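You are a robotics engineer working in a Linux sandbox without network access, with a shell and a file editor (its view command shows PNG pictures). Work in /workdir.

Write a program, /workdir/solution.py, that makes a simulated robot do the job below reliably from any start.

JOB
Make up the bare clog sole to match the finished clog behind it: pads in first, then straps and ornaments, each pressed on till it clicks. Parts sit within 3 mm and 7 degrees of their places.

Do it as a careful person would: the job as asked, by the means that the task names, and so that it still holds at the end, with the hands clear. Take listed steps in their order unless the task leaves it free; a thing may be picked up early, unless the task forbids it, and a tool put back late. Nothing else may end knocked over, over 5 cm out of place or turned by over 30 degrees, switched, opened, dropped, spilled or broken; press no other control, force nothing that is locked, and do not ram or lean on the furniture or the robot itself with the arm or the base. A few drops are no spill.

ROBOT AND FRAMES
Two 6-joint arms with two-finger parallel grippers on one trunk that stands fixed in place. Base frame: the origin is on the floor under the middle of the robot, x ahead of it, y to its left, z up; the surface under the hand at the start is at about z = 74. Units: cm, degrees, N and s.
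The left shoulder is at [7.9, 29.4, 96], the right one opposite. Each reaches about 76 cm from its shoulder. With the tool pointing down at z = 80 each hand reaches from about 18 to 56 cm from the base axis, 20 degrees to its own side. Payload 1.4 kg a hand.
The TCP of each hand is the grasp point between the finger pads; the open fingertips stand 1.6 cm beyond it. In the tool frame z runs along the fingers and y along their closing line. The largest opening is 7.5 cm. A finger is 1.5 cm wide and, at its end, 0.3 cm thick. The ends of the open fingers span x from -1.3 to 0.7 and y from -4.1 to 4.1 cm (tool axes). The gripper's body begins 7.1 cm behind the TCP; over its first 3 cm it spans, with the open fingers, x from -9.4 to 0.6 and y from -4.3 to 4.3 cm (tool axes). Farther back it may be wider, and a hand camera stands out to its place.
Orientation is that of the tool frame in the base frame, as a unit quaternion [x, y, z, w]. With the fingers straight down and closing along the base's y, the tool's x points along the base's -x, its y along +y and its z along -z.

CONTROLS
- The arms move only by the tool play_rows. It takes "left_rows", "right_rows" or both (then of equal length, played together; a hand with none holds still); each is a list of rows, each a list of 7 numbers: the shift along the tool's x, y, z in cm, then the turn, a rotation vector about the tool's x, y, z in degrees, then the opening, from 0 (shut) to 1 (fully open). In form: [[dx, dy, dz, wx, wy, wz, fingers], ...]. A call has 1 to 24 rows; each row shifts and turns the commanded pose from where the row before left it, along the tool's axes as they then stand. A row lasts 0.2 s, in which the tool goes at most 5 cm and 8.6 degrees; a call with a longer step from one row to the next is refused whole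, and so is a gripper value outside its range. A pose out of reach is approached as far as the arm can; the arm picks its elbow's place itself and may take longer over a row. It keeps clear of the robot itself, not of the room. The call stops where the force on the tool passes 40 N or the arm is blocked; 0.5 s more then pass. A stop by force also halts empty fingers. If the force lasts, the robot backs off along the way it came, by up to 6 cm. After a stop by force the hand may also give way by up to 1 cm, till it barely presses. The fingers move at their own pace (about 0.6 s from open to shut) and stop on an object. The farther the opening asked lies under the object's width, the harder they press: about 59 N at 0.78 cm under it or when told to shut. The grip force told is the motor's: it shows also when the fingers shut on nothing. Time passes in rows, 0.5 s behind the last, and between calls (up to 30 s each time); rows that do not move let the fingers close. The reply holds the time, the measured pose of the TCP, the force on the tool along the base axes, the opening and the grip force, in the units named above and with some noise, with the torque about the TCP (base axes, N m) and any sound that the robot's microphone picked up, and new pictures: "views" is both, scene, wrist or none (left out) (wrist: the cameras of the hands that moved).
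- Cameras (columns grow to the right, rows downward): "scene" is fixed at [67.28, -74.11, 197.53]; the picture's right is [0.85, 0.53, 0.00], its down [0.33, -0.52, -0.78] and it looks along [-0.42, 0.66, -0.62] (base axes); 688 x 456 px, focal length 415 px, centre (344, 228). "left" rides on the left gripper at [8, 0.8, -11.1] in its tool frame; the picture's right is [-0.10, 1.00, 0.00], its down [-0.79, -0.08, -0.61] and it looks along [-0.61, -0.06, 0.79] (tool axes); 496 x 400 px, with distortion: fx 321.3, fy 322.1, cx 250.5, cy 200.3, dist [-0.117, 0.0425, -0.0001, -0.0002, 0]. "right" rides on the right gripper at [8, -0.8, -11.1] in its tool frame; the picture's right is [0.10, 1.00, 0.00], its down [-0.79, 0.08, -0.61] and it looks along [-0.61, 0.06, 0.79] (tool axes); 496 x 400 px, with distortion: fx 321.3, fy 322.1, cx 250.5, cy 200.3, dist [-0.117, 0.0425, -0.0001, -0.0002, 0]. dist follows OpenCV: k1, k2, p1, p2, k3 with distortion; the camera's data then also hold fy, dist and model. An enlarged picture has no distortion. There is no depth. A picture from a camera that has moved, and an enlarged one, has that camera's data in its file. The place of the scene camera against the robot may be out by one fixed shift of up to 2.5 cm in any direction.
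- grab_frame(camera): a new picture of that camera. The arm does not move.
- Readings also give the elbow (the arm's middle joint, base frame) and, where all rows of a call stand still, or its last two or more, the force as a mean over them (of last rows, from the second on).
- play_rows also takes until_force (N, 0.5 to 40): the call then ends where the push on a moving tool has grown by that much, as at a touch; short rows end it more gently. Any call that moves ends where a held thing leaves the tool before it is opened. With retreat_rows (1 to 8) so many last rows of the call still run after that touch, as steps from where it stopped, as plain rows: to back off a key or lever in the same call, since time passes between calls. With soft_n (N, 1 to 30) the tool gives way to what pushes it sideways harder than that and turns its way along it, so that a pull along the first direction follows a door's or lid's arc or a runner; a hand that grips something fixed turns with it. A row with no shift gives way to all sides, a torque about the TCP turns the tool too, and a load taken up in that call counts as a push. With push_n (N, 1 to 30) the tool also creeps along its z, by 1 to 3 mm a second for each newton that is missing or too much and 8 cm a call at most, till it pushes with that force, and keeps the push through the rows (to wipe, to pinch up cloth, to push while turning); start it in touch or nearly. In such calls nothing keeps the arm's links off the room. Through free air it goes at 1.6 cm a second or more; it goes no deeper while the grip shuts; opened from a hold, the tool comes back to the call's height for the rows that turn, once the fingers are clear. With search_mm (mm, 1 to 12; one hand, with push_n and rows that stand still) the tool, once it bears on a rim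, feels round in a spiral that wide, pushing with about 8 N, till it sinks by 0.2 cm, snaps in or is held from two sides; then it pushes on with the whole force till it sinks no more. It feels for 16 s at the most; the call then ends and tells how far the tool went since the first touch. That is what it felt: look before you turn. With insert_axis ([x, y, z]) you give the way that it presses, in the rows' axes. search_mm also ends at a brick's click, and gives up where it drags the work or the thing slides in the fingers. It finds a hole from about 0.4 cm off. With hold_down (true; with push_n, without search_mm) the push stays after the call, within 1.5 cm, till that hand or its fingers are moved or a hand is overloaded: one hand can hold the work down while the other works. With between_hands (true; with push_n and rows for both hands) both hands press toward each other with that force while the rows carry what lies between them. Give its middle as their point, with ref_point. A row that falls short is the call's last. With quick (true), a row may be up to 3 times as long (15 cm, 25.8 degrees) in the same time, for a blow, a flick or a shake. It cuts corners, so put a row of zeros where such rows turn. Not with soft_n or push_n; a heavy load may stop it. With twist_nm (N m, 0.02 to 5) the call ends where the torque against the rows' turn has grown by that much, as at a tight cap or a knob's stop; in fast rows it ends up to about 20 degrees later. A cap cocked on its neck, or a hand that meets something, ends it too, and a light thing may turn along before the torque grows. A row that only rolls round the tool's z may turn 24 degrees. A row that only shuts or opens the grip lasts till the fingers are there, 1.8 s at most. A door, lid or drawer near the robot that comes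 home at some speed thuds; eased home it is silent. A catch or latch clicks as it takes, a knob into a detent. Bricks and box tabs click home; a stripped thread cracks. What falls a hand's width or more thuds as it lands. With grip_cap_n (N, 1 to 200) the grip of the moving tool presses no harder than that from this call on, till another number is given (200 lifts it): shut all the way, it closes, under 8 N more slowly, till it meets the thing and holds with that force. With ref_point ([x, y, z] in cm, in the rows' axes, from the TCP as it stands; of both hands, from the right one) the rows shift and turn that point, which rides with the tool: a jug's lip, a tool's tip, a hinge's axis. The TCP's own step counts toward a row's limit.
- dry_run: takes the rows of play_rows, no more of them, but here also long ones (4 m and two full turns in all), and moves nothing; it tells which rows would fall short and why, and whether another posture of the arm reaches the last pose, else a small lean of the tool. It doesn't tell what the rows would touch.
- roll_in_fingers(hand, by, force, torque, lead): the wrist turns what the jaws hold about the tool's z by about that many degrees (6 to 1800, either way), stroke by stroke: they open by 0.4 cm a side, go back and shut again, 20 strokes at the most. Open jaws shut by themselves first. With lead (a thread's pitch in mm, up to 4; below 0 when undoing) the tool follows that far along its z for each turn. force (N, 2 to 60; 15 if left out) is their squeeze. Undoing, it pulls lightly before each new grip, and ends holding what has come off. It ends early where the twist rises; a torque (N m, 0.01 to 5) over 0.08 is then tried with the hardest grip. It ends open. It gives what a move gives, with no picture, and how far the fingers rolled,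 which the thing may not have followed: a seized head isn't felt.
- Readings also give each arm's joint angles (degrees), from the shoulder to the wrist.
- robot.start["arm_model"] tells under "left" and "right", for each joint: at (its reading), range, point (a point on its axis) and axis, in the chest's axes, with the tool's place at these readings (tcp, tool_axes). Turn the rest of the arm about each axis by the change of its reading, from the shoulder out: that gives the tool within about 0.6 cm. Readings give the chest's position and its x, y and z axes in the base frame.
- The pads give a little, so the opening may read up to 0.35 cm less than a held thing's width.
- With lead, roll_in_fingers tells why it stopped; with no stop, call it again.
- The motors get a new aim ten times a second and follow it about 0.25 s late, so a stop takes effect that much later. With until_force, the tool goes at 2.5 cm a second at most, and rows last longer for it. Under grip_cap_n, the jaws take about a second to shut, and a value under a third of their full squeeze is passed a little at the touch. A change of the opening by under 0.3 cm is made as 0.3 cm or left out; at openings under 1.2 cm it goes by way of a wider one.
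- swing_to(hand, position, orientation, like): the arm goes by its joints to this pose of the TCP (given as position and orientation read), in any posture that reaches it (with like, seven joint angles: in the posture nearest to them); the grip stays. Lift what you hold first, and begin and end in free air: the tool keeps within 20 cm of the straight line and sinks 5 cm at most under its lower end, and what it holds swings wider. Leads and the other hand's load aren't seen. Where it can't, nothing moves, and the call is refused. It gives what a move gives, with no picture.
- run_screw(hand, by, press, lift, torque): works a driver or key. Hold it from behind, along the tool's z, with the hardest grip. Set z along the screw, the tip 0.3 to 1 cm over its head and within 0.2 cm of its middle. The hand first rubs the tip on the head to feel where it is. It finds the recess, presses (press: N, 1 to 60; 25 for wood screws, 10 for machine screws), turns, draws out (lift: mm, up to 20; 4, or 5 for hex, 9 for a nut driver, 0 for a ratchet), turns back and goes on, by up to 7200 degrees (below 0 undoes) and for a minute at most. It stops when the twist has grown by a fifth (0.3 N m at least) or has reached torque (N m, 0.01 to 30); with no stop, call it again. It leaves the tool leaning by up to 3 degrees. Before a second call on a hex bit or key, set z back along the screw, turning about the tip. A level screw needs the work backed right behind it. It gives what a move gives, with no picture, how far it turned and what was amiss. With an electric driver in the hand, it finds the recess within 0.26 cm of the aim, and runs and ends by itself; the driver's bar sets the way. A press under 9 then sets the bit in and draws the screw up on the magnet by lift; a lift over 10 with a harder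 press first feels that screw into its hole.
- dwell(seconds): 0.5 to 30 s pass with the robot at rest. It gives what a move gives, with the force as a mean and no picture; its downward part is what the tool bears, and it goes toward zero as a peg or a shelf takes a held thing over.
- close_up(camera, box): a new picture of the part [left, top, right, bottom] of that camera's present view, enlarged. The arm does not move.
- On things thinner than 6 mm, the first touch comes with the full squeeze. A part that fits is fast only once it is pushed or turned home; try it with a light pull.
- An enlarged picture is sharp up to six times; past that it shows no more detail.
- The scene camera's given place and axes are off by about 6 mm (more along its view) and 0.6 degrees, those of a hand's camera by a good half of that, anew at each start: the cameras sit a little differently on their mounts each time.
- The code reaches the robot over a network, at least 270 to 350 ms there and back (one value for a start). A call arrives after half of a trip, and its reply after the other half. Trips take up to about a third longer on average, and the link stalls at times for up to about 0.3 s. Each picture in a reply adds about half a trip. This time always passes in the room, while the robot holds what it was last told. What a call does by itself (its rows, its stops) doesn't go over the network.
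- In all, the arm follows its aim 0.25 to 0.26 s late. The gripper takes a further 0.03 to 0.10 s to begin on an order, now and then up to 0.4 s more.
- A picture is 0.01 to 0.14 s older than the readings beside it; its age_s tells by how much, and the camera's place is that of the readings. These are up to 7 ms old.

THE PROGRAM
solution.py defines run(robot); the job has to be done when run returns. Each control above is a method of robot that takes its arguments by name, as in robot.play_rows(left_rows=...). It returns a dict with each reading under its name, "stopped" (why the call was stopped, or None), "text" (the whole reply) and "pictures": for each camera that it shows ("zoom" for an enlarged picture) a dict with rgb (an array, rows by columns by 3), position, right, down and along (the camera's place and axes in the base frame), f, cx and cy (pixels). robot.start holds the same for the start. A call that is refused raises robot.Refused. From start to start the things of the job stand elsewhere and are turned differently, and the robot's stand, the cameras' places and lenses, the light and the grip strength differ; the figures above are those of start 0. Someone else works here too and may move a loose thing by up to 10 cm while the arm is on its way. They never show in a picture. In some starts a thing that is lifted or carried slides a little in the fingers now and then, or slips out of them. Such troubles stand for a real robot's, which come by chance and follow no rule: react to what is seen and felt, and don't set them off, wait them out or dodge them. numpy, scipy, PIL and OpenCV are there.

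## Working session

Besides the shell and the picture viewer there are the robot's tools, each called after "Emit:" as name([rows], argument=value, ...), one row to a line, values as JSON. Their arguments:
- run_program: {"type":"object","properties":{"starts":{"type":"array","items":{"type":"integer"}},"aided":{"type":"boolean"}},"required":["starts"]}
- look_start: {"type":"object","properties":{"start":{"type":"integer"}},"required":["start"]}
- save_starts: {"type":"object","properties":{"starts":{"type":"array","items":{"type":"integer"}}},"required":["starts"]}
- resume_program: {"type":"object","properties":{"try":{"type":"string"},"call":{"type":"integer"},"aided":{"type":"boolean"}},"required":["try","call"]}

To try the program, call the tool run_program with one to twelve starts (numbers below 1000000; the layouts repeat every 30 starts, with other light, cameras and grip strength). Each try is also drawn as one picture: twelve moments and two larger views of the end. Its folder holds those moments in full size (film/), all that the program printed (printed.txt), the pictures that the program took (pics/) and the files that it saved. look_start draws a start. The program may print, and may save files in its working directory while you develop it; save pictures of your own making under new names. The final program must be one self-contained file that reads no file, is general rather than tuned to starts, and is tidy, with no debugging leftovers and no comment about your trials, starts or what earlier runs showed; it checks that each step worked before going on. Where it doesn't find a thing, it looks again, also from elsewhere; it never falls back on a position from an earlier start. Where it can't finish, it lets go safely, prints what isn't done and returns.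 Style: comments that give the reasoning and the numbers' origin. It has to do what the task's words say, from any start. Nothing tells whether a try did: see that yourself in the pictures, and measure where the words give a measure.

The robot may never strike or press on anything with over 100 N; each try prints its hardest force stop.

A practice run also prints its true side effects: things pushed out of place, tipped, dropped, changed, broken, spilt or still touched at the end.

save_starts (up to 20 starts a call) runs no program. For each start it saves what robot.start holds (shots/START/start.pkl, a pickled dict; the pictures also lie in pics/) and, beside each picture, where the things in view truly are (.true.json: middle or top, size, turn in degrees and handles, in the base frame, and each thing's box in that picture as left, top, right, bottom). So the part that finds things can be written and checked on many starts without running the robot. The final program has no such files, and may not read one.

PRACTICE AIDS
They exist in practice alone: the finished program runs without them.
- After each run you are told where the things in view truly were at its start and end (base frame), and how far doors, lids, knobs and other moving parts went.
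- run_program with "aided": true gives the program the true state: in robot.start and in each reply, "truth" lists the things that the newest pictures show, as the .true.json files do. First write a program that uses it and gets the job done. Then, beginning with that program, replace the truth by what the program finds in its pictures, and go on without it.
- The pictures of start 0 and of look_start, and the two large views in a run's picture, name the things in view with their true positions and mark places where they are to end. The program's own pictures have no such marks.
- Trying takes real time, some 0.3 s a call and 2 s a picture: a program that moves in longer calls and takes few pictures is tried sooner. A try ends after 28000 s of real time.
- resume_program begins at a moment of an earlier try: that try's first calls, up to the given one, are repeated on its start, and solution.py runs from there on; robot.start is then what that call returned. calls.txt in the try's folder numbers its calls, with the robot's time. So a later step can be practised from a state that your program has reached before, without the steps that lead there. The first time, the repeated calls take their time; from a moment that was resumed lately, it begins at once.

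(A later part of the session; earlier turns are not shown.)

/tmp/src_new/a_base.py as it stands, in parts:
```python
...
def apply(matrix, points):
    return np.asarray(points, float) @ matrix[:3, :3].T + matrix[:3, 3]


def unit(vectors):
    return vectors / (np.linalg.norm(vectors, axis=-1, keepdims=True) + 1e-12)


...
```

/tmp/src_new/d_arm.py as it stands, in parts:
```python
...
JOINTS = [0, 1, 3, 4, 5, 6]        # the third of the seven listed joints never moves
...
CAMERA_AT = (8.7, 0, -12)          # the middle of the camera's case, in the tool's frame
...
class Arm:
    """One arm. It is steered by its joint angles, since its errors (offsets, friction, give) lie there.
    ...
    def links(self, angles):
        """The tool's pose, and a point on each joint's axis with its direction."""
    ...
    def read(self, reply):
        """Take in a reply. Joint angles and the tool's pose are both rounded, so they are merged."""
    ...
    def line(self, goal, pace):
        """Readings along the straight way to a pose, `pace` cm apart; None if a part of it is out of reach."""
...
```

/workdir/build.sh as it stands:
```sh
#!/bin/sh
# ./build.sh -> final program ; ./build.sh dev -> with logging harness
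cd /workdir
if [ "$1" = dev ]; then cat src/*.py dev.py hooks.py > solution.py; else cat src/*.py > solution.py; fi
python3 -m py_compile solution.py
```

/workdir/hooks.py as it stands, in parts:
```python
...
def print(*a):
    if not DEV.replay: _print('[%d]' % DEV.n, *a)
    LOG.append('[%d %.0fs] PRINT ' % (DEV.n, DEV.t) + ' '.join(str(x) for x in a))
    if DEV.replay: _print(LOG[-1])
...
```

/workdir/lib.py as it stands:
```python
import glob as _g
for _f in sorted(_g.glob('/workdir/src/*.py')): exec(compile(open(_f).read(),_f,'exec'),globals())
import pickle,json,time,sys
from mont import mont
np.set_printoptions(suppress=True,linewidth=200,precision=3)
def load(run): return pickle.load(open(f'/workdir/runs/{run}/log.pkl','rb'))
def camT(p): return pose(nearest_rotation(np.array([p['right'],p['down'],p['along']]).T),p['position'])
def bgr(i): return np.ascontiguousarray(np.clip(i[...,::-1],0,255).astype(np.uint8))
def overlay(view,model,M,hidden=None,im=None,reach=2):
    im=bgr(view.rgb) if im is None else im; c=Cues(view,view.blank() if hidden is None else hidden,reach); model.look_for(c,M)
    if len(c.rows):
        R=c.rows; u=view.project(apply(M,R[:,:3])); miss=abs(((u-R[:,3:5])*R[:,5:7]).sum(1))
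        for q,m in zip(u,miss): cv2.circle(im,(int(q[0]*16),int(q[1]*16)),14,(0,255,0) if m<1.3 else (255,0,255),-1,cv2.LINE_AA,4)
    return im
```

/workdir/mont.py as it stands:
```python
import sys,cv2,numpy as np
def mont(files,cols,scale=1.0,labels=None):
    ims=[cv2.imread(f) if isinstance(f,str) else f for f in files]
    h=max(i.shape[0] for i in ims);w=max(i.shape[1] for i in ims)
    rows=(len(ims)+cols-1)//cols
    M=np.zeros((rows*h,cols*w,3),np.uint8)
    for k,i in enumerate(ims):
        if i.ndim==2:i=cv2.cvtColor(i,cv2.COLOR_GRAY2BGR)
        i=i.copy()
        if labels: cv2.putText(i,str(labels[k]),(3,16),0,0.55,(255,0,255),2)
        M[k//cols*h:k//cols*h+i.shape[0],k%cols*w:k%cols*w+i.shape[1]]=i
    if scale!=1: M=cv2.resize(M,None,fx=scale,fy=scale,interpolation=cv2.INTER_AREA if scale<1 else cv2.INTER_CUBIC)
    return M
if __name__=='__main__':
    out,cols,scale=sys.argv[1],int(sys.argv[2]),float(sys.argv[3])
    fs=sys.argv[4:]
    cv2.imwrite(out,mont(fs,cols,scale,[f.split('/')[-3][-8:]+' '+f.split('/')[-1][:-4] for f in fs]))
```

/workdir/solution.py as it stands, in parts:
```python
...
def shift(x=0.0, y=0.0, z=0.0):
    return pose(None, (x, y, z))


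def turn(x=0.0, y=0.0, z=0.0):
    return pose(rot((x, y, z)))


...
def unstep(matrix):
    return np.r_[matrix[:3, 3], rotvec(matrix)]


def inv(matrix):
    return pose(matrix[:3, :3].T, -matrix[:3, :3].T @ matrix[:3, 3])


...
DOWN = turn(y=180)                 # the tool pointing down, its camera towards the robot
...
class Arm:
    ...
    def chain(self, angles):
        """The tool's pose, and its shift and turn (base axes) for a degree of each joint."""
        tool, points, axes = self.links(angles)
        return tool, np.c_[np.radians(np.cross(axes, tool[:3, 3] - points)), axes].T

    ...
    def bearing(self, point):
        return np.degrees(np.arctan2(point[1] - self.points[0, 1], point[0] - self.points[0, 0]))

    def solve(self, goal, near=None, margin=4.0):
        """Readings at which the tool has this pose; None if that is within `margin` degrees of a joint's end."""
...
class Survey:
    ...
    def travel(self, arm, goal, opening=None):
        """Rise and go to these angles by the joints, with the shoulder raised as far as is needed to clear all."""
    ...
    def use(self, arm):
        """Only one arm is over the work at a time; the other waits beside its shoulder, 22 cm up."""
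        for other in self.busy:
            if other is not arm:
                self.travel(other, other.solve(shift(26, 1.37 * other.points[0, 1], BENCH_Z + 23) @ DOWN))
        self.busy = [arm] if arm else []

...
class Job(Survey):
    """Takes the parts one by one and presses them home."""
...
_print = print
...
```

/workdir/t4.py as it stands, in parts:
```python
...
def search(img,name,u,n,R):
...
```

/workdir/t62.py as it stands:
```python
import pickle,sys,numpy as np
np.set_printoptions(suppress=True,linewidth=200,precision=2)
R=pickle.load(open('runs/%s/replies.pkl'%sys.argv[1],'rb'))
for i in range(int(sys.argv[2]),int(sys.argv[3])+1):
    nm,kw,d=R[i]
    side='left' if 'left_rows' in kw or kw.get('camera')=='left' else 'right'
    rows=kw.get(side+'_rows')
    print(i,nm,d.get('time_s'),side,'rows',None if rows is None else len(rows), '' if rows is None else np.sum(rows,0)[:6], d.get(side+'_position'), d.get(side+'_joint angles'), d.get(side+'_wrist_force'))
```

```bash
cd /workdir; python3 t62.py 030_start52 548 597 | cut -c1-170; timeout 500 python3 replay.py 030_start52 548 550 552 553 577 579; ls -la v/a.png
```

```text
548 close_up None right rows None  None None None
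549 play_rows 888.3 right rows 3 [-0.4  -0.4   2.18 -1.1  -0.5  -0.29] [47.81, 7.65, 86.14] [42.1, 60.4, 0.0, 41.7, 53.4, 93.4, 11.5] [-4.5, -3.3, -1.7]
550 play_rows 889.6 right rows 2 [ 0.  0.  0. -0.  0.  0.] [47.83, 7.65, 86.15] [42.1, 60.4, 0.0, 41.7, 53.3, 93.4, 11.5] [-4.3, -3.4, -0.1]
551 play_rows 891.2 right rows 3 [ 1.46 -0.49  2.55  1.43  0.83 -0.01] [47.77, 7.31, 83.46] [42.0, 61.0, 0.0, 46.3, 48.9, 93.8, 11.2] [1.7, 2.1, 1.8]
552 play_rows 892.4 right rows 2 [ 0.  0.  0. -0.  0.  0.] [47.81, 7.28, 83.47] [42.0, 61.0, 0.0, 46.3, 48.9, 93.8, 11.2] [1.0, 1.1, 0.8]
553 close_up None right rows None  None None None
554 play_rows 894.2 right rows 1 [ 0.01  0.26 -0.49 -0.04 -0.01 -0.23] [47.72, 7.3, 83.43] [42.0, 61.0, 0.0, 46.4, 48.9, 93.8, 11.2] [2.3, 1.5, 1.6]
555 play_rows 895.3 right rows 1 [ 0.    0.16 -0.36  0.   -0.01 -0.13] [47.59, 7.31, 83.32] [42.1, 61.0, 0.0, 46.6, 48.9, 93.8, 11.2] [2.6, 2.5, 0.0]
556 play_rows 896.4 right rows 1 [ 0.19  0.    0.47  0.04  0.2  -0.02] [47.56, 7.31, 83.25] [42.2, 61.0, 0.0, 46.8, 48.8, 93.8, 11.2] [4.8, 5.0, 2.0]
557 play_rows 897.5 right rows 1 [ 0.11  0.01  0.33  0.01  0.08 -0.01] [47.53, 7.3, 83.2] [42.2, 61.0, 0.0, 46.9, 48.7, 93.8, 11.2] [-2.4, -3.0, 0.0]
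558 play_rows 898.5 right rows 1 [ 0.07  0.01  0.24 -0.01  0.03 -0.  ] [47.52, 7.32, 83.2] [42.2, 61.0, 0.0, 46.9, 48.7, 93.8, 11.2] [-2.5, -1.2, 0.4]
559 play_rows 899.6 right rows 1 [ 0.04  0.01  0.17 -0.01 -0.    0.  ] [47.54, 7.31, 83.17] [42.2, 61.0, 0.0, 46.9, 48.7, 93.8, 11.2] [-1.3, -1.8, 2.1]
560 play_rows 900.7 right rows 1 [ 0.03  0.01  0.15 -0.02 -0.02  0.  ] [47.56, 7.29, 83.17] [42.2, 61.0, 0.0, 46.9, 48.7, 93.8, 11.2] [-1.8, -1.8, 1.9]
561 play_rows 901.9 right rows 1 [ 0.04  0.01  0.15 -0.01 -0.01  0.  ] [47.55, 7.33, 83.16] [42.2, 61.1, 0.0, 46.8, 48.7, 93.8, 11.2] [-5.3, -3.9, 1.0]
562 play_rows 902.9 right rows 1 [ 0.05  0.    0.14 -0.01  0.02 -0.  ] [47.54, 7.35, 83.15] [42.2, 61.1, 0.0, 46.8, 48.7, 93.8, 11.2] [-5.2, -5.2, 1.5]
563 play_rows 904.0 right rows 1 [ 0.05  0.    0.14 -0.01  0.02 -0.  ] [47.55, 7.35, 83.15] [42.2, 61.1, 0.0, 46.8, 48.7, 93.8, 11.2] [-3.3, -2.8, 2.6]
564 play_rows 905.1 right rows 1 [ 0.05  0.    0.14 -0.01  0.03 -0.  ] [47.55, 7.36, 83.13] [42.2, 61.1, 0.0, 46.8, 48.7, 93.8, 11.2] [-3.6, -4.0, 2.1]
565 play_rows 906.1 right rows 1 [ 0.06  0.    0.14 -0.01  0.03 -0.  ] [47.59, 7.34, 83.12] [42.2, 61.1, 0.0, 46.8, 48.6, 93.8, 11.2] [-3.5, -2.6, 5.1]
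566 play_rows 907.4 right rows 2 [ 1.55 -0.22  0.98  0.51  2.8  -0.23] [47.56, 7.34, 83.08] [42.2, 61.2, 0.0, 46.8, 48.6, 93.8, 11.2] [1.1, 2.5, 9.0]
567 play_rows 908.6 right rows 2 [ 1.53 -0.21  0.99  0.51  2.8  -0.22] [47.56, 7.33, 82.98] [42.2, 61.2, 0.0, 47.0, 48.5, 93.8, 11.2] [0.5, 0.1, 9.6]
568 play_rows 909.9 right rows 2 [ 1.5  -0.21  0.99  0.51  2.8  -0.22] [47.49, 7.35, 82.85] [42.2, 61.3, 0.0, 47.0, 48.5, 93.8, 11.2] [-5.3, -3.9, 10.7]
569 play_rows 911.1 right rows 2 [ 1.04 -0.16  1.    0.39  1.86 -0.12] [47.5, 7.32, 82.78] [42.2, 61.3, 0.0, 47.1, 48.4, 93.8, 11.2] [-0.4, 1.4, 16.1]
570 play_rows 912.3 right rows 2 [ 0.82 -0.13  1.    0.33  1.39 -0.07] [47.53, 7.27, 82.73] [42.2, 61.4, 0.0, 47.1, 48.4, 93.8, 11.1] [-3.2, -2.1, 17.2]
571 play_rows 913.6 right rows 2 [ 0.82 -0.13  1.    0.33  1.39 -0.07] [47.42, 7.25, 82.43] [42.2, 61.7, 0.0, 47.1, 48.4, 93.8, 11.2] [-7.0, -5.7, 20.1]
572 play_rows 914.8 right rows 2 [ 0.82 -0.13  0.99  0.33  1.39 -0.08] [47.4, 7.19, 82.07] [42.2, 62.0, 0.0, 47.4, 48.1, 93.8, 11.1] [-6.3, -5.1, 22.8]
573 play_rows 916.1 right rows 2 [ 0.82 -0.13  0.99  0.33  1.39 -0.08] [47.25, 7.06, 81.81] [42.2, 62.0, 0.0, 47.8, 48.0, 93.8, 11.2] [-2.3, -0.9, 24.5]
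574 play_rows 917.4 right rows 2 [ 0.82 -0.13  0.99  0.33  1.39 -0.08] [47.24, 7.05, 81.67] [42.2, 62.0, 0.0, 48.1, 47.8, 93.8, 11.2] [-2.1, -1.2, 27.9]
575 play_rows 919.2 right rows 2 [ 0.82 -0.13  0.99  0.33  1.39 -0.08] [47.47, 7.24, 82.53] [42.2, 61.3, 0.0, 47.7, 47.9, 93.8, 11.2] [-2.4, -1.2, 4.1]
576 play_rows 921.4 right rows 7 [-11.39   1.63 -11.18  -4.27 -20.56   1.47] [50.15, 9.57, 94.19] [42.1, 50.0, 0.0, 48.1, 42.4, 93.8, 11.3] [1.1, 1.1, -2.2]
577 play_rows 922.7 right rows 2 [0. 0. 0. 0. 0. 0.] [50.15, 9.57, 94.21] [42.1, 49.9, 0.0, 48.1, 42.4, 93.8, 11.3] [1.2, 1.2, -0.5]
578 play_rows 925.1 right rows 7 [ -8.67   1.    -9.46  -2.82 -13.7    1.11] [49.85, 9.13, 107.11] [41.9, 36.3, 0.0, 50.5, 38.9, 93.6, 11.4] [-0.8, -1.9, -2.2]
579 play_rows 926.3 right rows 2 [ 0.  0.  0. -0. -0. -0.] [49.85, 9.13, 107.14] [41.9, 36.3, 0.0, 50.5, 38.9, 93.6, 11.4] [0.1, -0.9, -2.1]
580 play_rows 927.5 right rows 1 [ 0.29 -0.04  0.18  0.09  0.44 -0.03] [49.83, 9.13, 107.14] [41.9, 36.3, 0.0, 50.5, 38.9, 93.7, 11.4] [1.4, 2.0, -0.8]
581 play_rows 928.6 right rows 1 [ 0.29 -0.04  0.18  0.09  0.43 -0.03] [49.83, 8.97, 107.04] [41.8, 36.3, 0.0, 50.5, 39.2, 93.5, 11.3] [3.3, 2.0, 0.3]
582 play_rows 929.7 right rows 1 [ 0.15  0.08  0.25 -0.    0.03 -0.07] [49.79, 9.07, 106.99] [41.9, 36.3, 0.0, 50.5, 39.2, 93.6, 11.3] [-0.2, -1.2, -1.1]
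583 play_rows 930.7 right rows 1 [ 0.15  0.06  0.25  0.01  0.03 -0.05] [49.77, 9.16, 107.02] [42.0, 36.3, 0.0, 50.6, 39.0, 93.6, 11.4] [2.4, 2.2, 1.6]
584 play_rows 931.7 right rows 1 [ 0.17  0.05  0.22  0.03  0.08 -0.05] [49.83, 9.21, 106.69] [42.0, 36.3, 0.0, 51.3, 38.3, 93.6, 11.4] [2.2, 1.2, 2.0]
585 play_rows 932.8 right rows 1 [ 0.31  0.02  0.16  0.1   0.44 -0.08] [49.68, 9.32, 106.3] [42.2, 36.3, 0.0, 51.9, 38.0, 93.7, 11.4] [-3.8, -4.2, -3.5]
586 play_rows 933.8 right rows 1 [ 0.16 -0.03  0.21  0.07  0.07  0.  ] [49.66, 9.34, 106.29] [42.2, 36.3, 0.0, 51.9, 38.1, 93.7, 11.4] [-1.7, -2.0, -1.7]
587 play_rows 934.8 right rows 1 [ 0.16 -0.05  0.21  0.09  0.08  0.01] [49.71, 9.39, 106.35] [42.2, 36.3, 0.0, 52.0, 37.7, 93.7, 11.4] [1.7, 1.1, 2.1]
588 play_rows 935.9 right rows 1 [ 0.31 -0.09  0.15  0.16  0.46 -0.03] [49.7, 9.41, 106.23] [42.2, 36.3, 0.0, 52.1, 37.7, 93.7, 11.4] [0.4, -1.7, 0.1]
589 play_rows 936.9 right rows 1 [ 0.25 -0.37  0.18  0.33  0.42  0.21] [49.7, 9.29, 105.91] [42.2, 36.3, 0.0, 52.6, 37.7, 93.7, 11.4] [1.8, 1.2, 2.7]
590 play_rows 938.0 right rows 1 [ 0.11 -0.25  0.24  0.18  0.01  0.18] [49.77, 9.25, 105.61] [42.1, 36.4, 0.0, 53.1, 37.3, 93.8, 11.4] [-3.4, -3.8, -2.0]
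591 play_rows 939.0 right rows 1 [ 0.14 -0.16  0.22  0.09  0.03  0.12] [49.93, 9.17, 105.6] [41.9, 36.4, 0.0, 53.3, 36.9, 93.7, 11.4] [3.2, 2.7, 3.0]
592 play_rows 940.0 right rows 1 [-0.11  0.01 -0.19 -0.08 -0.32  0.03] [49.94, 9.16, 105.57] [41.9, 36.4, 0.0, 53.3, 36.9, 93.7, 11.4] [-1.3, -0.7, 0.6]
593 play_rows 941.1 right rows 1 [-0.11  0.01 -0.19 -0.08 -0.32  0.03] [49.92, 9.33, 105.35] [42.1, 36.3, 0.0, 54.0, 36.1, 93.8, 11.4] [6.5, 6.3, 3.6]
594 play_rows 942.2 right rows 1 [ 0.05 -0.02 -0.26 -0.02  0.09 -0.  ] [49.91, 9.12, 104.84] [41.9, 36.3, 0.0, 54.9, 36.0, 93.8, 11.4] [4.3, 4.2, 1.3]
595 play_rows 943.8 right rows 4 [ -8.41   1.24  -8.77  -3.72 -14.79   1.21] [47.74, 6.97, 116.72] [41.6, 21.6, 0.0, 60.5, 30.3, 93.3, 11.5] [0.9, 1.2, 1.0]
596 play_rows 945.9 right rows 5 [0. 0. 0. 0. 0. 0.] [47.78, 6.94, 116.7] [41.5, 21.1, 0.0, 61.6, 29.2, 93.2, 11.6] [2.2, 3.0, 2.2]
597 play_rows 948.0 right rows 6 [ -8.39   1.13 -12.56  -3.4  -15.09   1.57] [40.49, 0.47, 128.57] [41.3, -2.8, 0.0, 76.2, 22.0, 92.6, 12.1] [1.1, 2.4, 2.9]
-rw-r--r-- 1 agent agent 1674767 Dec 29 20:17 v/a.png
```

```bash
cd /workdir; python3 - <<'E'
import pickle
R=pickle.load(open('runs/030_start52/replies.pkl','rb'))
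for i in (574,575,576): print(i,R[i][2]['text'][:900]); print({k:v for k,v in R[i][2].items() if k not in('text','pictures','truth') and not k.startswith(('left','right','chest'))})
E
```

```text
574 time_s: 917.4
left_position: [26.0, 41.46, 97.08]
left_orientation: [0.002, 1.0, -0.01, -0.011]
left_wrist_force: [0.6, -0.7, -1.0]
left_wrist_torque: [-0.03, -0.01, 0.02]
left_grip_width: 3.62
left_finger_force: 0.0
left_joint angles: [-25.3, 1.0, 0.0, 105.9, 74.7, 89.6, -25.5]
left_elbow: [8.2, 31.1, 122.4]
right_position: [47.24, 7.05, 81.67]
right_orientation: [-0.256, 0.947, 0.056, 0.186]
right_wrist_force: [-2.1, -1.2, 27.9]
right_wrist_torque: [-0.03, 0.02, 0.01]
right_grip_width: 1.54
right_finger_force: 51.1
right_joint angles: [42.2, 62.0, 0.0, 48.1, 47.8, 93.8, 11.2]
right_elbow: [24.71, -13.0, 108.4]
right joints allow a turn about the tool's z of: [110.0, -130.0]
chest position: [-0.05, 0.01, 96.01]
chest axes: [[1.0, 0.0, 0.0005], [0.0, 1.0, 0.0001], [-0.0005, -0.0001, 1.0]]
{'stopped': None, 'time_s': 917.4}
575 time_s: 919.2
left_position: [26.0, 41.44, 97.08]
left_orientation: [0.002, 1.0, -0.01, -0.011]
left_wrist_force: [-0.5, 0.8, 0.4]
left_wrist_torque: [0.01, -0.03, -0.01]
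left_grip_width: 3.62
left_finger_force: 0.0
left_joint angles: [-25.3, 1.1, 0.0, 105.9, 74.7, 89.6, -25.5]
left_elbow: [8.2, 31.1, 122.4]
right_position: [47.47, 7.24, 82.53]
right_orientation: [-0.255, 0.946, 0.06, 0.193]
right_wrist_force: [-2.4, -1.2, 4.1]
right_wrist_torque: [-0.02, 0.02, -0.02]
right_grip_width: 1.54
right_finger_force: 50.7
right_joint angles: [42.2, 61.3, 0.0, 47.7, 47.9, 93.8, 11.2]
right_elbow: [24.6, -13.08, 108.7]
right joints allow a turn about the tool's z of: [110.0, -130.0]
chest position: [-0.01, 0.02, 96.01]
chest axes: [[1.0, 0.0, 0.0001], [0.0, 1.0, 0.0], [-0.0001, 0.0, 1.0]]
{'stopped': None, 'time_s': 919.2}
576 time_s: 921.4
left_position: [26.0, 41.44, 97.08]
left_orientation: [0.002, 1.0, -0.01, -0.011]
left_wrist_force: [1.1, -0.1, 0.3]
left_wrist_torque: [0.0, -0.01, 0.0]
left_grip_width: 3.62
left_finger_force: 0.1
left_joint angles: [-25.3, 1.1, 0.0, 105.9, 74.7, 89.6, -25.5]
left_elbow: [8.2, 31.1, 122.4]
right_position: [50.15, 9.57, 94.19]
right_orientation: [-0.239, 0.91, 0.124, 0.316]
right_wrist_force: [1.1, 1.1, -2.2]
right_wrist_torque: [-0.02, 0.01, -0.02]
right_grip_width: 1.54
right_finger_force: 51.0
right_joint angles: [42.1, 50.0, 0.0, 48.1, 42.4, 93.8, 11.3]
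right_elbow: [22.51, -15.1, 113.01]
right joints allow a turn about the tool's z of: [100.0, -130.0]
chest position: [-0.0, 0.02, 96.01]
chest axes: [[1.0, 0.0, 0.0], [0.0, 1.0, 0.0], [0.0, 0.0, 1.0]]
{'stopped': None, 'time_s': 921.4}
```

View /workdir/v/a.png

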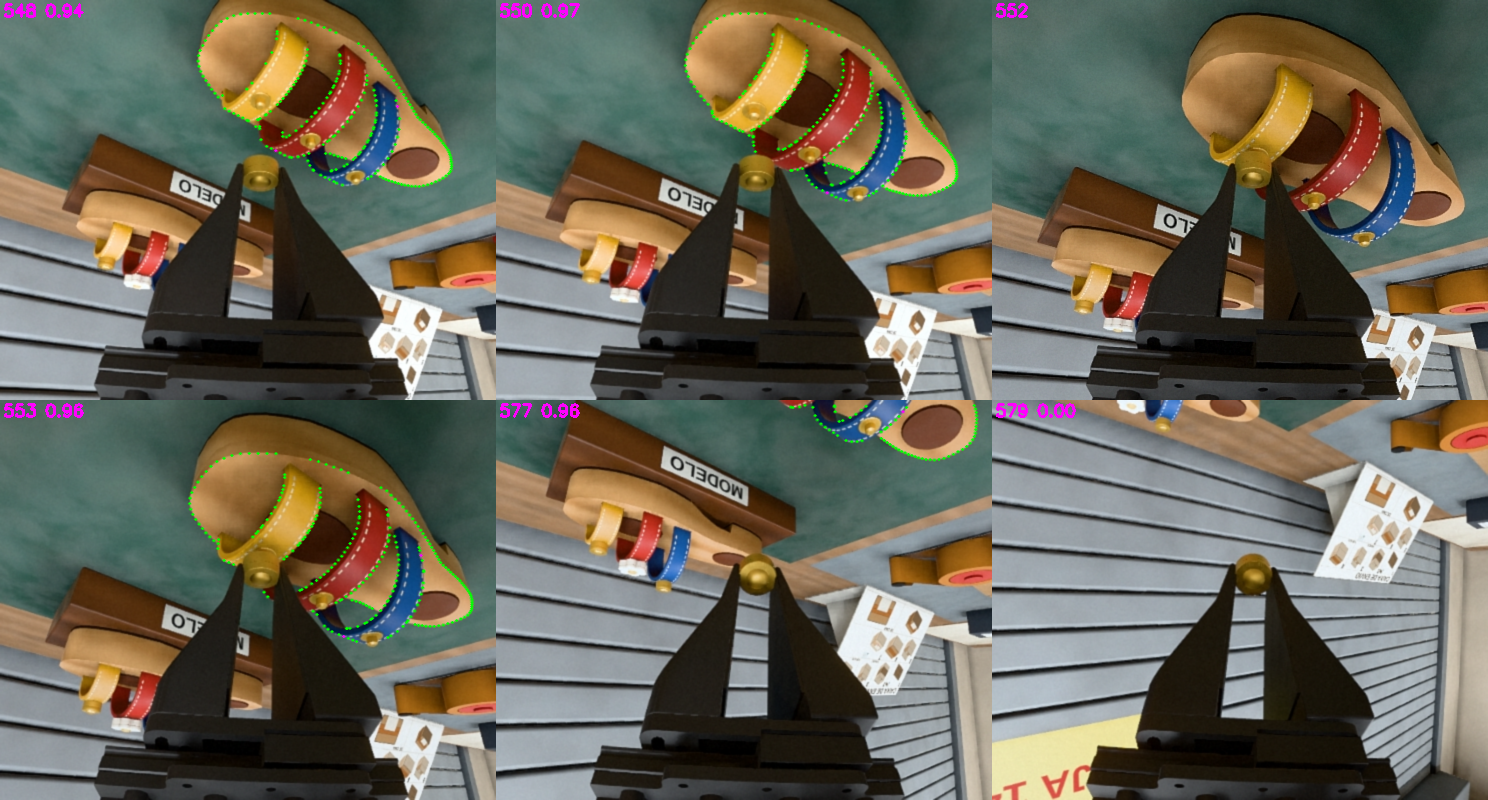

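```bash
cd /workdir; cat > t65.py <<'E'
exec(open('/workdir/lib.py').read())
import glob,re
for d in sorted(sum([glob.glob(f'runs/{r}*') for r in sys.argv[1:]],[])):
    R=pickle.load(open(d+'/replies.pkl','rb'))
    class Rb: start=R[0][2]
    arms={s:Arm(Rb,s) for s in('left','right')}; seen=[]
    for i,(nm,kw,r) in enumerate(R):
        t=r.get('text','')
        if nm=='play_rows' and (r['stopped'] or 'out of reach' in t):
            s='left' if 'left_rows' in kw else 'right'; a=arms[s]; q=np.array(r[s+'_joint angles'])[JOINTS]
            if any(np.abs(q-k).max()<6 for k in seen): continue
            seen.append(q)
            tool,pts,_=a.links(q); why=re.search(r'\(row \d+: ([^;]*)|hand\): ([^;]*)',t)
            print(d[5:],i,s[0],(why.group(1) or why.group(2))[-28:],'q',q.round(0),'tcp',tool[:3,3].round(1),'cam',apply(tool,CAMERA_AT).round(1),'back',apply(tool,(-9.4,0,-7.1)).round(1),'wrist',pts[3].round(0),'gap',r[s+'_grip_width'])
E
python3 t65.py 030 | sed -E 's/ +/ /g'; python3 - <<'E'
import pickle
s=pickle.load(open('/workdir/shots/0/start.pkl','rb')); print(s.keys()); print(s['arm_model']['left'])
E
```

```text
030_start35 254 r would meet the robot's body q [ 70. 37. 109. -11. 79. -8.] tcp [20.6 18.4 80.4] cam [19.1 3.8 82.4] back [21.2 19.7 92.1] wrist [ 18. 4. 100.] gap 2.04
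030_start35 643 r s end (1 is at the shoulder) q [-17. 2. 95. 87. 94. -17.] tcp [ 26.4 -39. 102. ] cam [ 18.7 -38.3 114.7] back [ 36.4 -38.6 108.3] wrist [ 33. -38. 126.] gap 0.43
030_start35 657 r would meet the robot's body q [ 37. 14. 143. 15. 91. 7.] tcp [ 23.5 -16.4 76.9] cam [ 14.7 -21.5 87.6] back [ 30.8 -12.2 85.1] wrist [ 25. -16. 101.] gap 4.34
030_start35 713 l would meet the robot's body q [ 73. 64. 44. 73. 90. -72.] tcp [ 24.4 -15.8 82.2] cam [ 31.6 -10.9 94.2] back [ 16.8 -21.3 89.4] wrist [ 21. -19. 106.] gap 4.27
030_start46 320 l would meet the robot's body q [ 41. -13. 151. 32. 136. 72.] tcp [26.4 24.1 85.6] cam [14.6 15.3 87.5] back [27.9 24.3 97.3] wrist [ 19. 19. 107.] gap 2.0
030_start46 328 r would meet the robot's body q [ 75. 46. 76. 15. 114. 29.] tcp [25.8 24.6 86.2] cam [14.4 15.4 88. ] back [27.2 24.7 97.9] wrist [ 18. 13. 106.] gap 2.04
030_start46 542 l would meet the robot's body q [71. 57. 57. 67. 90. 13.] tcp [ 19.8 -12. 82.1] cam [15.2 -4.8 94.2] back [ 24.8 -20.1 89. ] wrist [ 22. -16. 106.] gap 3.32
030_start46 550 r would meet the robot's body q [ 54. 4. 129. 46. 88. -9.] tcp [ 18.8 -12.2 85.9] cam [ 15.2 -20.4 97.8] back [23.1 -4. 93.2] wrist [ 21. -9. 110.] gap 3.32
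030_start46 558 l would meet the robot's body q [ 73. 44. 75. 55. 88. -16.] tcp [ 19.3 -10.6 83.8] cam [19.1 -0.7 94.9] back [ 19.5 -19.2 91.8] wrist [ 19. -13. 108.] gap 3.32
030_start46 566 r would meet the robot's body q [ 52. -7. 137. 41. 87. -10.] tcp [ 18.6 -13.6 86.6] cam [ 14.1 -23. 97.1] back [22.5 -6.4 95.1] wrist [ 19. -13. 111.] gap 3.32
030_start46 572 l (arm near the robot's body) q [ 68. 31. 91. 45. 86. -15.] tcp [21.1 -8.1 86.3] cam [19.9 3.2 95.9] back [ 22.1 -15.4 95.5] wrist [ 21. -7. 111.] gap 3.28
030_start46 579 r would meet the robot's body q [ 57. 26. 114. 55. 90. -5.] tcp [ 19. -10.4 82.8] cam [ 16.9 -15.3 96.6] back [24.2 -0.8 87.2] wrist [ 24. -1. 105.] gap 3.32
030_start46 587 l would meet the robot's body q [ 71. 29. 101. 28. 84. -16.] tcp [ 19.4 -10.1 83.9] cam [18.8 2.5 91.6] back [ 19.4 -16.1 94. ] wrist [ 18. -5. 108.] gap 3.28
030_start46 623 r would meet the robot's body q [ 42. -20. 149. 35. 70. -49.] tcp [ 18.7 -15.1 85.9] cam [ 19.7 -28.1 93.1] back [18.5 -9.6 96.3] wrist [ 18. -19. 110.] gap 3.32
030_start46 646 l would meet the robot's body q [ 70. 22. 113. 17. 82. -17.] tcp [19.2 -8.9 84.3] cam [18.7 4.5 90.5] back [ 19.2 -13.7 95. ] wrist [ 18. -1. 107.] gap 3.28
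030_start51 339 l ngs are from after the stop) q [ 0. 58. 65. 38. 90. 84.] tcp [61.2 25.5 78.1] cam [56.6 16.8 89.2] back [59.9 34.8 85.2] wrist [ 54. 30. 101.] gap 0.0
030_start51 390 l the arm was blocked q [-2. 39. 72. 34. 98. 5.] tcp [59.6 34.1 91.1] cam [45.9 31.1 95.8] back [ 63.3 34. 102.3] wrist [ 50. 32. 113.] gap 1.9
030_start51 710 l the arm was blocked q [ 12. 73. 17. 78. 62. -61.] tcp [58.4 14.4 85.9] cam [55.5 27.7 92. ] back [59.9 10. 96.7] wrist [ 57. 19. 110.] gap 2.62
030_start52 1254 l that pose from this posture q [23. 66. 21. 72. 88. -2.] tcp [56.1 8.2 90. ] cam [45. 13.7 98.2] back [ 61.9 5.7 100. ] wrist [ 52. 10. 114.] gap 0.45
030_start57 390 l would meet the robot's body q [ 6. -25. 166. -6. 91. -3.] tcp [30.9 28.2 84.8] cam [16.4 29.7 87.1] back [32.4 27.4 96.5] wrist [ 17. 29. 105.] gap 2.01
dict_keys(['stopped', 'text', 'time_s', 'left_position', 'left_orientation', 'left_wrist_force', 'left_wrist_torque', 'left_grip_width', 'left_finger_force', 'left_joint angles', 'left_elbow', 'right_position', 'right_orientation', 'right_wrist_force', 'right_wrist_torque', 'right_grip_width', 'right_finger_force', 'right_joint angles', 'right_elbow', 'chest position', 'chest axes', 'pictures', 'arm_model'])
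{'at': [18.48, 16.76, 0.0, 87.87, 75.16, 90.32, 18.37], 'range': [[-148.0, 173.0], [-88.0, 118.0], [0.0, 0.0], [2.0, 175.0], [-88.0, 88.0], [2.0, 178.0], [-118.0, 118.0]], 'point': [[6.0, 30.0, -4.09], [7.9, 29.36, 0.0], [7.9, 29.36, 0.0], [15.11, 26.95, 25.28], [39.04, 18.96, 24.9], [42.81, 17.7, 17.51], [39.08, 18.97, 13.97]], 'axis': [[0.0, 0.0, -1.0], [0.3169, 0.9485, 0.0], [0.0, 0.0, 0.0], [0.3169, 0.9485, 0.0], [0.3169, 0.9485, 0.0], [0.9485, -0.3169, 0.0037], [-0.0053, -0.0041, 1.0]], 'slides': [False, False, False, False, False, False, False], 'tcp': [34.75, 19.03, 0.84], 'tool_axes': [[-1.0, 0.0018, -0.0053], [0.0018, 1.0, 0.0042], [0.0053, 0.0041, -1.0]]}
```

```bash
cd /workdir; cat > x12.py <<'E'

def run(robot):
    job = Job(robot); arm = job.left; out = []
    job.busy = [job.right]; job.use(arm)
    job.travel(arm, arm.solve(shift(36, 10, 100) @ DOWN), 3)
    here = arm.chain(arm.aim)[0]; rng = np.random.default_rng(1)
    for n in range(420):
        y, z, yaw, tilt = rng.uniform(-25, 52), rng.choice([76, 80, 85, 92, 100]), rng.uniform(-110, 110), rng.choice([-16, 0, 0, 16, 30, 46])
        opening = rng.choice([0.05, 0.45, 0.9])
        b = arm.bearing((20, y))
        R = turn(z=b) @ turn(z=yaw) @ turn(y=-tilt) @ DOWN if n % 2 else turn(z=b) @ turn(y=-tilt) @ turn(z=yaw) @ DOWN
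        poses = [shift(x, y, z) @ R for x in np.arange(35, 12, -1.0)]
        poses = [shift(36, y, 100) @ R] + poses
        rows = [[*map(float, unstep(inv(a) @ b)), float(opening)] for a, b in zip([here] + poses, poses)]
        try: r = robot.dry_run(left_rows=rows)
        except robot.Refused as e: r = {'text': 'REFUSED ' + str(e)}
        out.append((poses, opening, r['text']))
        if n < 3: _print(r['text'][:1200])
    pickle.dump(out, open('dry.pkl', 'wb'))
E
./build.sh dev && cat x12.py >> solution.py
```

```text
(no output)
```

Emit:
run_program(starts=[16], aided=true)

```text
start 16: the program crashed; ended at 3 s after 1 calls; force stops 0; side effects: none; picture: runs/031_start16/film.png
truly, at the start (base frame, cm): bare clog sole middle [36.0, 7.2, 75.7], turned -74.0 degrees; round clog pad middle [38.9, -16.4, 74.4], turned -89.0 degrees; long clog pad middle [30.3, -17.5, 74.4], turned -71.0 degrees; yellow clog strap middle [40.2, 28.7, 76.2], turned -75.0 degrees; red clog strap middle [52.6, 30.4, 76.8], turned -84.0 degrees; flower ornament middle [32.3, -10.8, 74.4], turned -91.0 degrees; blue clog strap middle [25.6, 27.4, 75.0], turned -102.0 degrees; knob rose middle [34.3, -47.0, 74.4], turned -90.0 degrees; finished clog middle [57.8, 5.5, 82.8], turned -90.0 degrees; pattern riser middle [57.8, 5.5, 76.0], turned -90.0 degrees; latch bolt middle [40.4, -54.3, 74.9], turned -90.0 degrees; snib slide middle [52.0, -48.7, 75.0], turned -90.0 degrees; dead bolt middle [46.3, -55.8, 75.2], turned -90.0 degrees; latch follower middle [34.3, -59.2, 75.1], turned -90.0 degrees; thumb nut middle [57.8, -50.0, 74.6], turned -90.0 degrees
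truly, at the end (base frame, cm): bare clog sole middle [36.0, 7.2, 75.7], turned -74.0 degrees; round clog pad middle [38.9, -16.4, 74.4], turned -89.0 degrees; long clog pad middle [30.3, -17.5, 74.4], turned -71.0 degrees; yellow clog strap middle [40.2, 28.7, 76.2], turned -75.0 degrees; red clog strap middle [52.6, 30.4, 76.8], turned -84.0 degrees; flower ornament middle [32.3, -10.8, 74.4], turned -91.0 degrees; blue clog strap middle [25.6, 27.4, 75.0], turned -102.0 degrees; knob rose middle [34.3, -47.0, 74.4], turned -90.0 degrees; keyhole shield middle [33.8, -53.0, 74.4], turned -90.0 degrees; latch follower middle [34.3, -59.2, 75.1], turned -90.0 degrees; latch bolt middle [40.4, -54.3, 74.9], turned -90.0 degrees; dead bolt middle [46.3, -55.8, 75.2], turned -90.0 degrees; snib slide middle [52.0, -48.7, 75.0], turned -90.0 degrees; finished clog middle [57.8, 5.5, 82.8], turned -90.0 degrees; pattern riser middle [57.8, 5.5, 76.0], turned -90.0 degrees; thumb nut middle [57.8, -50.0, 74.6], turned -90.0 degrees
Traceback (most recent call last):
  File "solution.py", line 2095, in run
    job.travel(arm, arm.solve(shift(36, 10, 100) @ DOWN), 3)
    ~~~~~~~~~~^^^^^^^^^^^^^^^^^^^^^^^^^^^^^^^^^^^^^^^^^^^^^^
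  File "solution.py", line 1442, in travel
    routes = [(arm.q + up, goal + up) for degrees in (0, 3, 6, 10, 15, 22) for up in [np.array([0, -degrees, 0, 0, 0, 0])]]
                           ~~~~~^~~~
TypeError: unsupported operand type(s) for +: 'NoneType' and 'int'
```

```bash
cd /workdir; sed -i 's/shift(36, 10, 100) @ DOWN/shift(34, 12, 95) @ turn(z=-30) @ DOWN/; s/shift(36, y, 100) @ R/shift(36, y, 95) @ R/; s/\[76, 80, 85, 92, 100\]/[76, 80, 85, 90, 96]/' x12.py; ./build.sh dev && cat x12.py >> solution.py
```

```text
(no output)
```

Emit:
run_program(starts=[16], aided=true)

```text
start 16: the program ran to its end; ended at 137 s after 422 calls; force stops 0; side effects: none; picture: runs/032_start16/film.png
truly, at the start (base frame, cm): bare clog sole middle [36.0, 7.2, 75.7], turned -74.0 degrees; round clog pad middle [38.9, -16.4, 74.4], turned -89.0 degrees; long clog pad middle [30.3, -17.5, 74.4], turned -71.0 degrees; yellow clog strap middle [40.2, 28.7, 76.2], turned -75.0 degrees; red clog strap middle [52.6, 30.4, 76.8], turned -84.0 degrees; flower ornament middle [32.3, -10.8, 74.4], turned -91.0 degrees; blue clog strap middle [25.6, 27.4, 75.0], turned -102.0 degrees; knob rose middle [34.3, -47.0, 74.4], turned -90.0 degrees; finished clog middle [57.8, 5.5, 82.8], turned -90.0 degrees; pattern riser middle [57.8, 5.5, 76.0], turned -90.0 degrees; latch bolt middle [40.4, -54.3, 74.9], turned -90.0 degrees; snib slide middle [52.0, -48.7, 75.0], turned -90.0 degrees; dead bolt middle [46.3, -55.8, 75.2], turned -90.0 degrees; latch follower middle [34.3, -59.2, 75.1], turned -90.0 degrees; thumb nut middle [57.8, -50.0, 74.6], turned -90.0 degrees
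truly, at the end (base frame, cm): bare clog sole middle [36.0, 7.2, 75.7], turned -74.0 degrees; round clog pad middle [38.9, -16.4, 74.4], turned -89.0 degrees; long clog pad middle [30.3, -17.5, 74.4], turned -71.0 degrees; yellow clog strap middle [40.2, 28.7, 76.2], turned -75.0 degrees; red clog strap middle [52.6, 30.4, 76.8], turned -84.0 degrees; flower ornament middle [32.3, -10.8, 74.4], turned -91.0 degrees; blue clog strap middle [25.6, 27.4, 75.0], turned -102.0 degrees; knob rose middle [34.3, -47.0, 74.4], turned -90.0 degrees; keyhole shield middle [33.8, -53.0, 74.4], turned -90.0 degrees; finished clog middle [57.8, 5.5, 82.8], turned -90.0 degrees; latch follower middle [34.3, -59.2, 75.1], turned -90.0 degrees; latch bolt middle [40.4, -54.3, 74.9], turned -90.0 degrees; pattern riser middle [57.8, 5.5, 76.0], turned -90.0 degrees; dead bolt middle [46.3, -55.8, 75.2], turned -90.0 degrees; snib slide middle [52.0, -48.7, 75.0], turned -90.0 degrees; thumb nut middle [57.8, -50.0, 74.6], turned -90.0 degrees
every row is in reach
left hand would fall short: row 1, 2 (row 1: joint 4 at its end (1 is at the shoulder); short by 0.7 cm and 2.0 degrees; another posture of the arm reaches the last pose)
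left hand would fall short: row 2 (row 2: joint 6 at its end (1 is at the shoulder); short by 4.2 cm and 2.0 degrees; another posture of the arm reaches the last pose)
```

```bash
cd /workdir; cat > t66.py <<'E'
exec(open('/workdir/lib.py').read())
import re,collections
D=pickle.load(open('runs/032_start16/dry.pkl','rb'))
class Rb: start=pickle.load(open('shots/16/start.pkl','rb'))
a=Arm(Rb,'left')
print(collections.Counter(re.sub(r'[\d.]+','N',re.sub(r'row [\d, ]+','',t))[:150] for _,_,t in D).most_common(12))
print([t for _,_,t in D if 'body' in t][:4])
E
python3 t66.py
```

```text
[("left hand would fall short: (: the arm would meet the robot's body; short by N cm and N degrees; no clear posture reaches the last pose from here)", 178), ('every row is in reach', 96), ('left hand would fall short: (: joint N at its end (N is at the shoulder); short by N cm and N degrees; no clear posture reaches the last pose from her', 89), ('left hand would fall short: (: joint N at its end (N is at the shoulder); short by N cm and N degrees; another posture of the arm reaches the last pos', 26), ("left hand would fall short: (: the arm would meet the robot's body; short by N cm and N degrees; no clear posture reaches the last pose from here; it ", 24), ("left hand would fall short: (: the arm can't take that pose from this posture; short by N cm and N degrees; no clear posture reaches the last pose fro", 5), ("left hand would fall short: (: the arm would meet the robot's body; short by N cm and N degrees; another posture of the arm reaches the last pose)", 1), ("left hand would fall short: (: the arm can't take that pose from this posture; short by N cm and N degrees; another posture of the arm reaches the las", 1)]
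["left hand would fall short: row 11, 12, 13, 14, 15, 16, 17, 18, 19, 20, 21, 22, 23, 24 (row 11: the arm would meet the robot's body; short by 0.4 cm and 0.0 degrees; no clear posture reaches the last pose from here)", "left hand would fall short: row 20, 21, 22, 23, 24 (row 20: the arm would meet the robot's body; short by 1.1 cm and 0.0 degrees; no clear posture reaches the last pose from here)", "left hand would fall short: row 9, 10, 11, 12, 13, 14, 15, 16, 17, 18, 19, 20, 21, 22, 23, 24 (row 9: the arm would meet the robot's body; short by 0.6 cm and 0.0 degrees; no clear posture reaches the last pose from here)", "left hand would fall short: row 16, 17, 18, 19, 20, 21, 22, 23, 24 (row 16: the arm would meet the robot's body; short by 1.0 cm and 0.0 degrees; no clear posture reaches the last pose from here)"]
```

```bash
cd /workdir; cat >> t66.py <<'E'
rows=[]
for poses,op,t in D:
    m=re.search(r"\(row (\d+): the arm would meet the robot's body; short by ([\d.]+) cm and ([\d.]+)",t)
    if not m or int(m.group(1))<3: continue
    k=int(m.group(1))-1; T=shift(x=float(m.group(2)))@poses[k]
    q=a.solve(poses[1],None,-30)
    for P in poses[2:k]+[T]:
        if q is not None: q=a.solve(P,q,-30)
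    if q is None: continue
    tool,pts,_=a.links(q); cam=apply(tool,CAMERA_AT); up=unit(pts[2]-pts[1]); c=cam-pts[1]
    rows.append((tool,pts,q,op,cam,np.linalg.norm(c-up*np.clip(c@up,-6,26))))
pickle.dump(rows,open('dryrows.pkl','wb'))
import matplotlib; matplotlib.use('Agg'); import matplotlib.pyplot as plt
fig,ax=plt.subplots(2,4,figsize=(20,11))
for j,(nm,f) in enumerate((('tcp',lambda r:r[0][:3,3]),('cam',lambda r:r[4]),('q4 axis',lambda r:r[1][3]),('back',lambda r:apply(r[0],(-8,0,-8))))):
    P=np.array([f(r) for r in rows]); s=ax[0,j].scatter(P[:,1],P[:,0],c=P[:,2],cmap='jet'); ax[0,j].set_title(nm); plt.colorbar(s); ax[0,j].grid()
    s=ax[1,j].scatter(P[:,0],P[:,2],c=P[:,1],cmap='jet'); plt.colorbar(s); ax[1,j].grid()
plt.tight_layout(); plt.savefig('v/a.png',dpi=70); print(len(rows))
E
python3 t66.py | tail -1
```

```text
["left hand would fall short: row 11, 12, 13, 14, 15, 16, 17, 18, 19, 20, 21, 22, 23, 24 (row 11: the arm would meet the robot's body; short by 0.4 cm and 0.0 degrees; no clear posture reaches the last pose from here)", "left hand would fall short: row 20, 21, 22, 23, 24 (row 20: the arm would meet the robot's body; short by 1.1 cm and 0.0 degrees; no clear posture reaches the last pose from here)", "left hand would fall short: row 9, 10, 11, 12, 13, 14, 15, 16, 17, 18, 19, 20, 21, 22, 23, 24 (row 9: the arm would meet the robot's body; short by 0.6 cm and 0.0 degrees; no clear posture reaches the last pose from here)", "left hand would fall short: row 16, 17, 18, 19, 20, 21, 22, 23, 24 (row 16: the arm would meet the robot's body; short by 1.0 cm and 0.0 degrees; no clear posture reaches the last pose from here)"]Traceback (most recent call last):
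  File "/workdir/t66.py", line 20, in <module>
    import matplotlib; matplotlib.use('Agg'); import matplotlib.pyplot as plt
    ^^^^^^^^^^^^^^^^^
ModuleNotFoundError: No module named 'matplotlib'
```

```bash
cd /workdir; cat > t67.py <<'E'
exec(open('/workdir/lib.py').read())
rows=pickle.load(open('dryrows.pkl','rb'))
def panel(u,v,c,ur,vr,title):
    im=np.full((440,500,3),255,np.uint8)
    X=lambda a:int((a-ur[0])/(ur[1]-ur[0])*500); Y=lambda a:int(440-(a-vr[0])/(vr[1]-vr[0])*440)
    for a in range(ur[0],ur[1],10): cv2.line(im,(X(a),0),(X(a),440),(220,)*3); cv2.putText(im,str(a),(X(a),435),0,.4,(0,0,0))
    for a in range(vr[0],vr[1],5): cv2.line(im,(0,Y(a)),(500,Y(a)),(220,)*3); cv2.putText(im,str(a),(0,Y(a)),0,.4,(0,0,0))
    col=cv2.applyColorMap(((c-c.min())/np.ptp(c)*255).astype(np.uint8)[None],cv2.COLORMAP_JET)[0]
    for a,b,k in zip(u,v,col): cv2.circle(im,(X(a),Y(b)),4,tuple(map(int,k)),-1)
    cv2.putText(im,title+' col %.0f..%.0f'%(c.min(),c.max()),(40,15),0,.5,(0,0,0)); return im
A=[];B=[]
for nm,f in (('tcp',lambda r:r[0][:3,3]),('cam',lambda r:r[4]),('wrist',lambda r:r[1][3])):
    P=np.array([f(r) for r in rows]); A.append(panel(P[:,1],P[:,0],P[:,2],(-40,70),(0,40),nm+' x over y')); B.append(panel(P[:,0],P[:,2],P[:,1],(0,40),(70,125),nm+' z over x'))
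cv2.imwrite('v/a.png',np.vstack([np.hstack(A),np.hstack(B)])); print(len(rows))
E
python3 t67.py
```

```text
203
```

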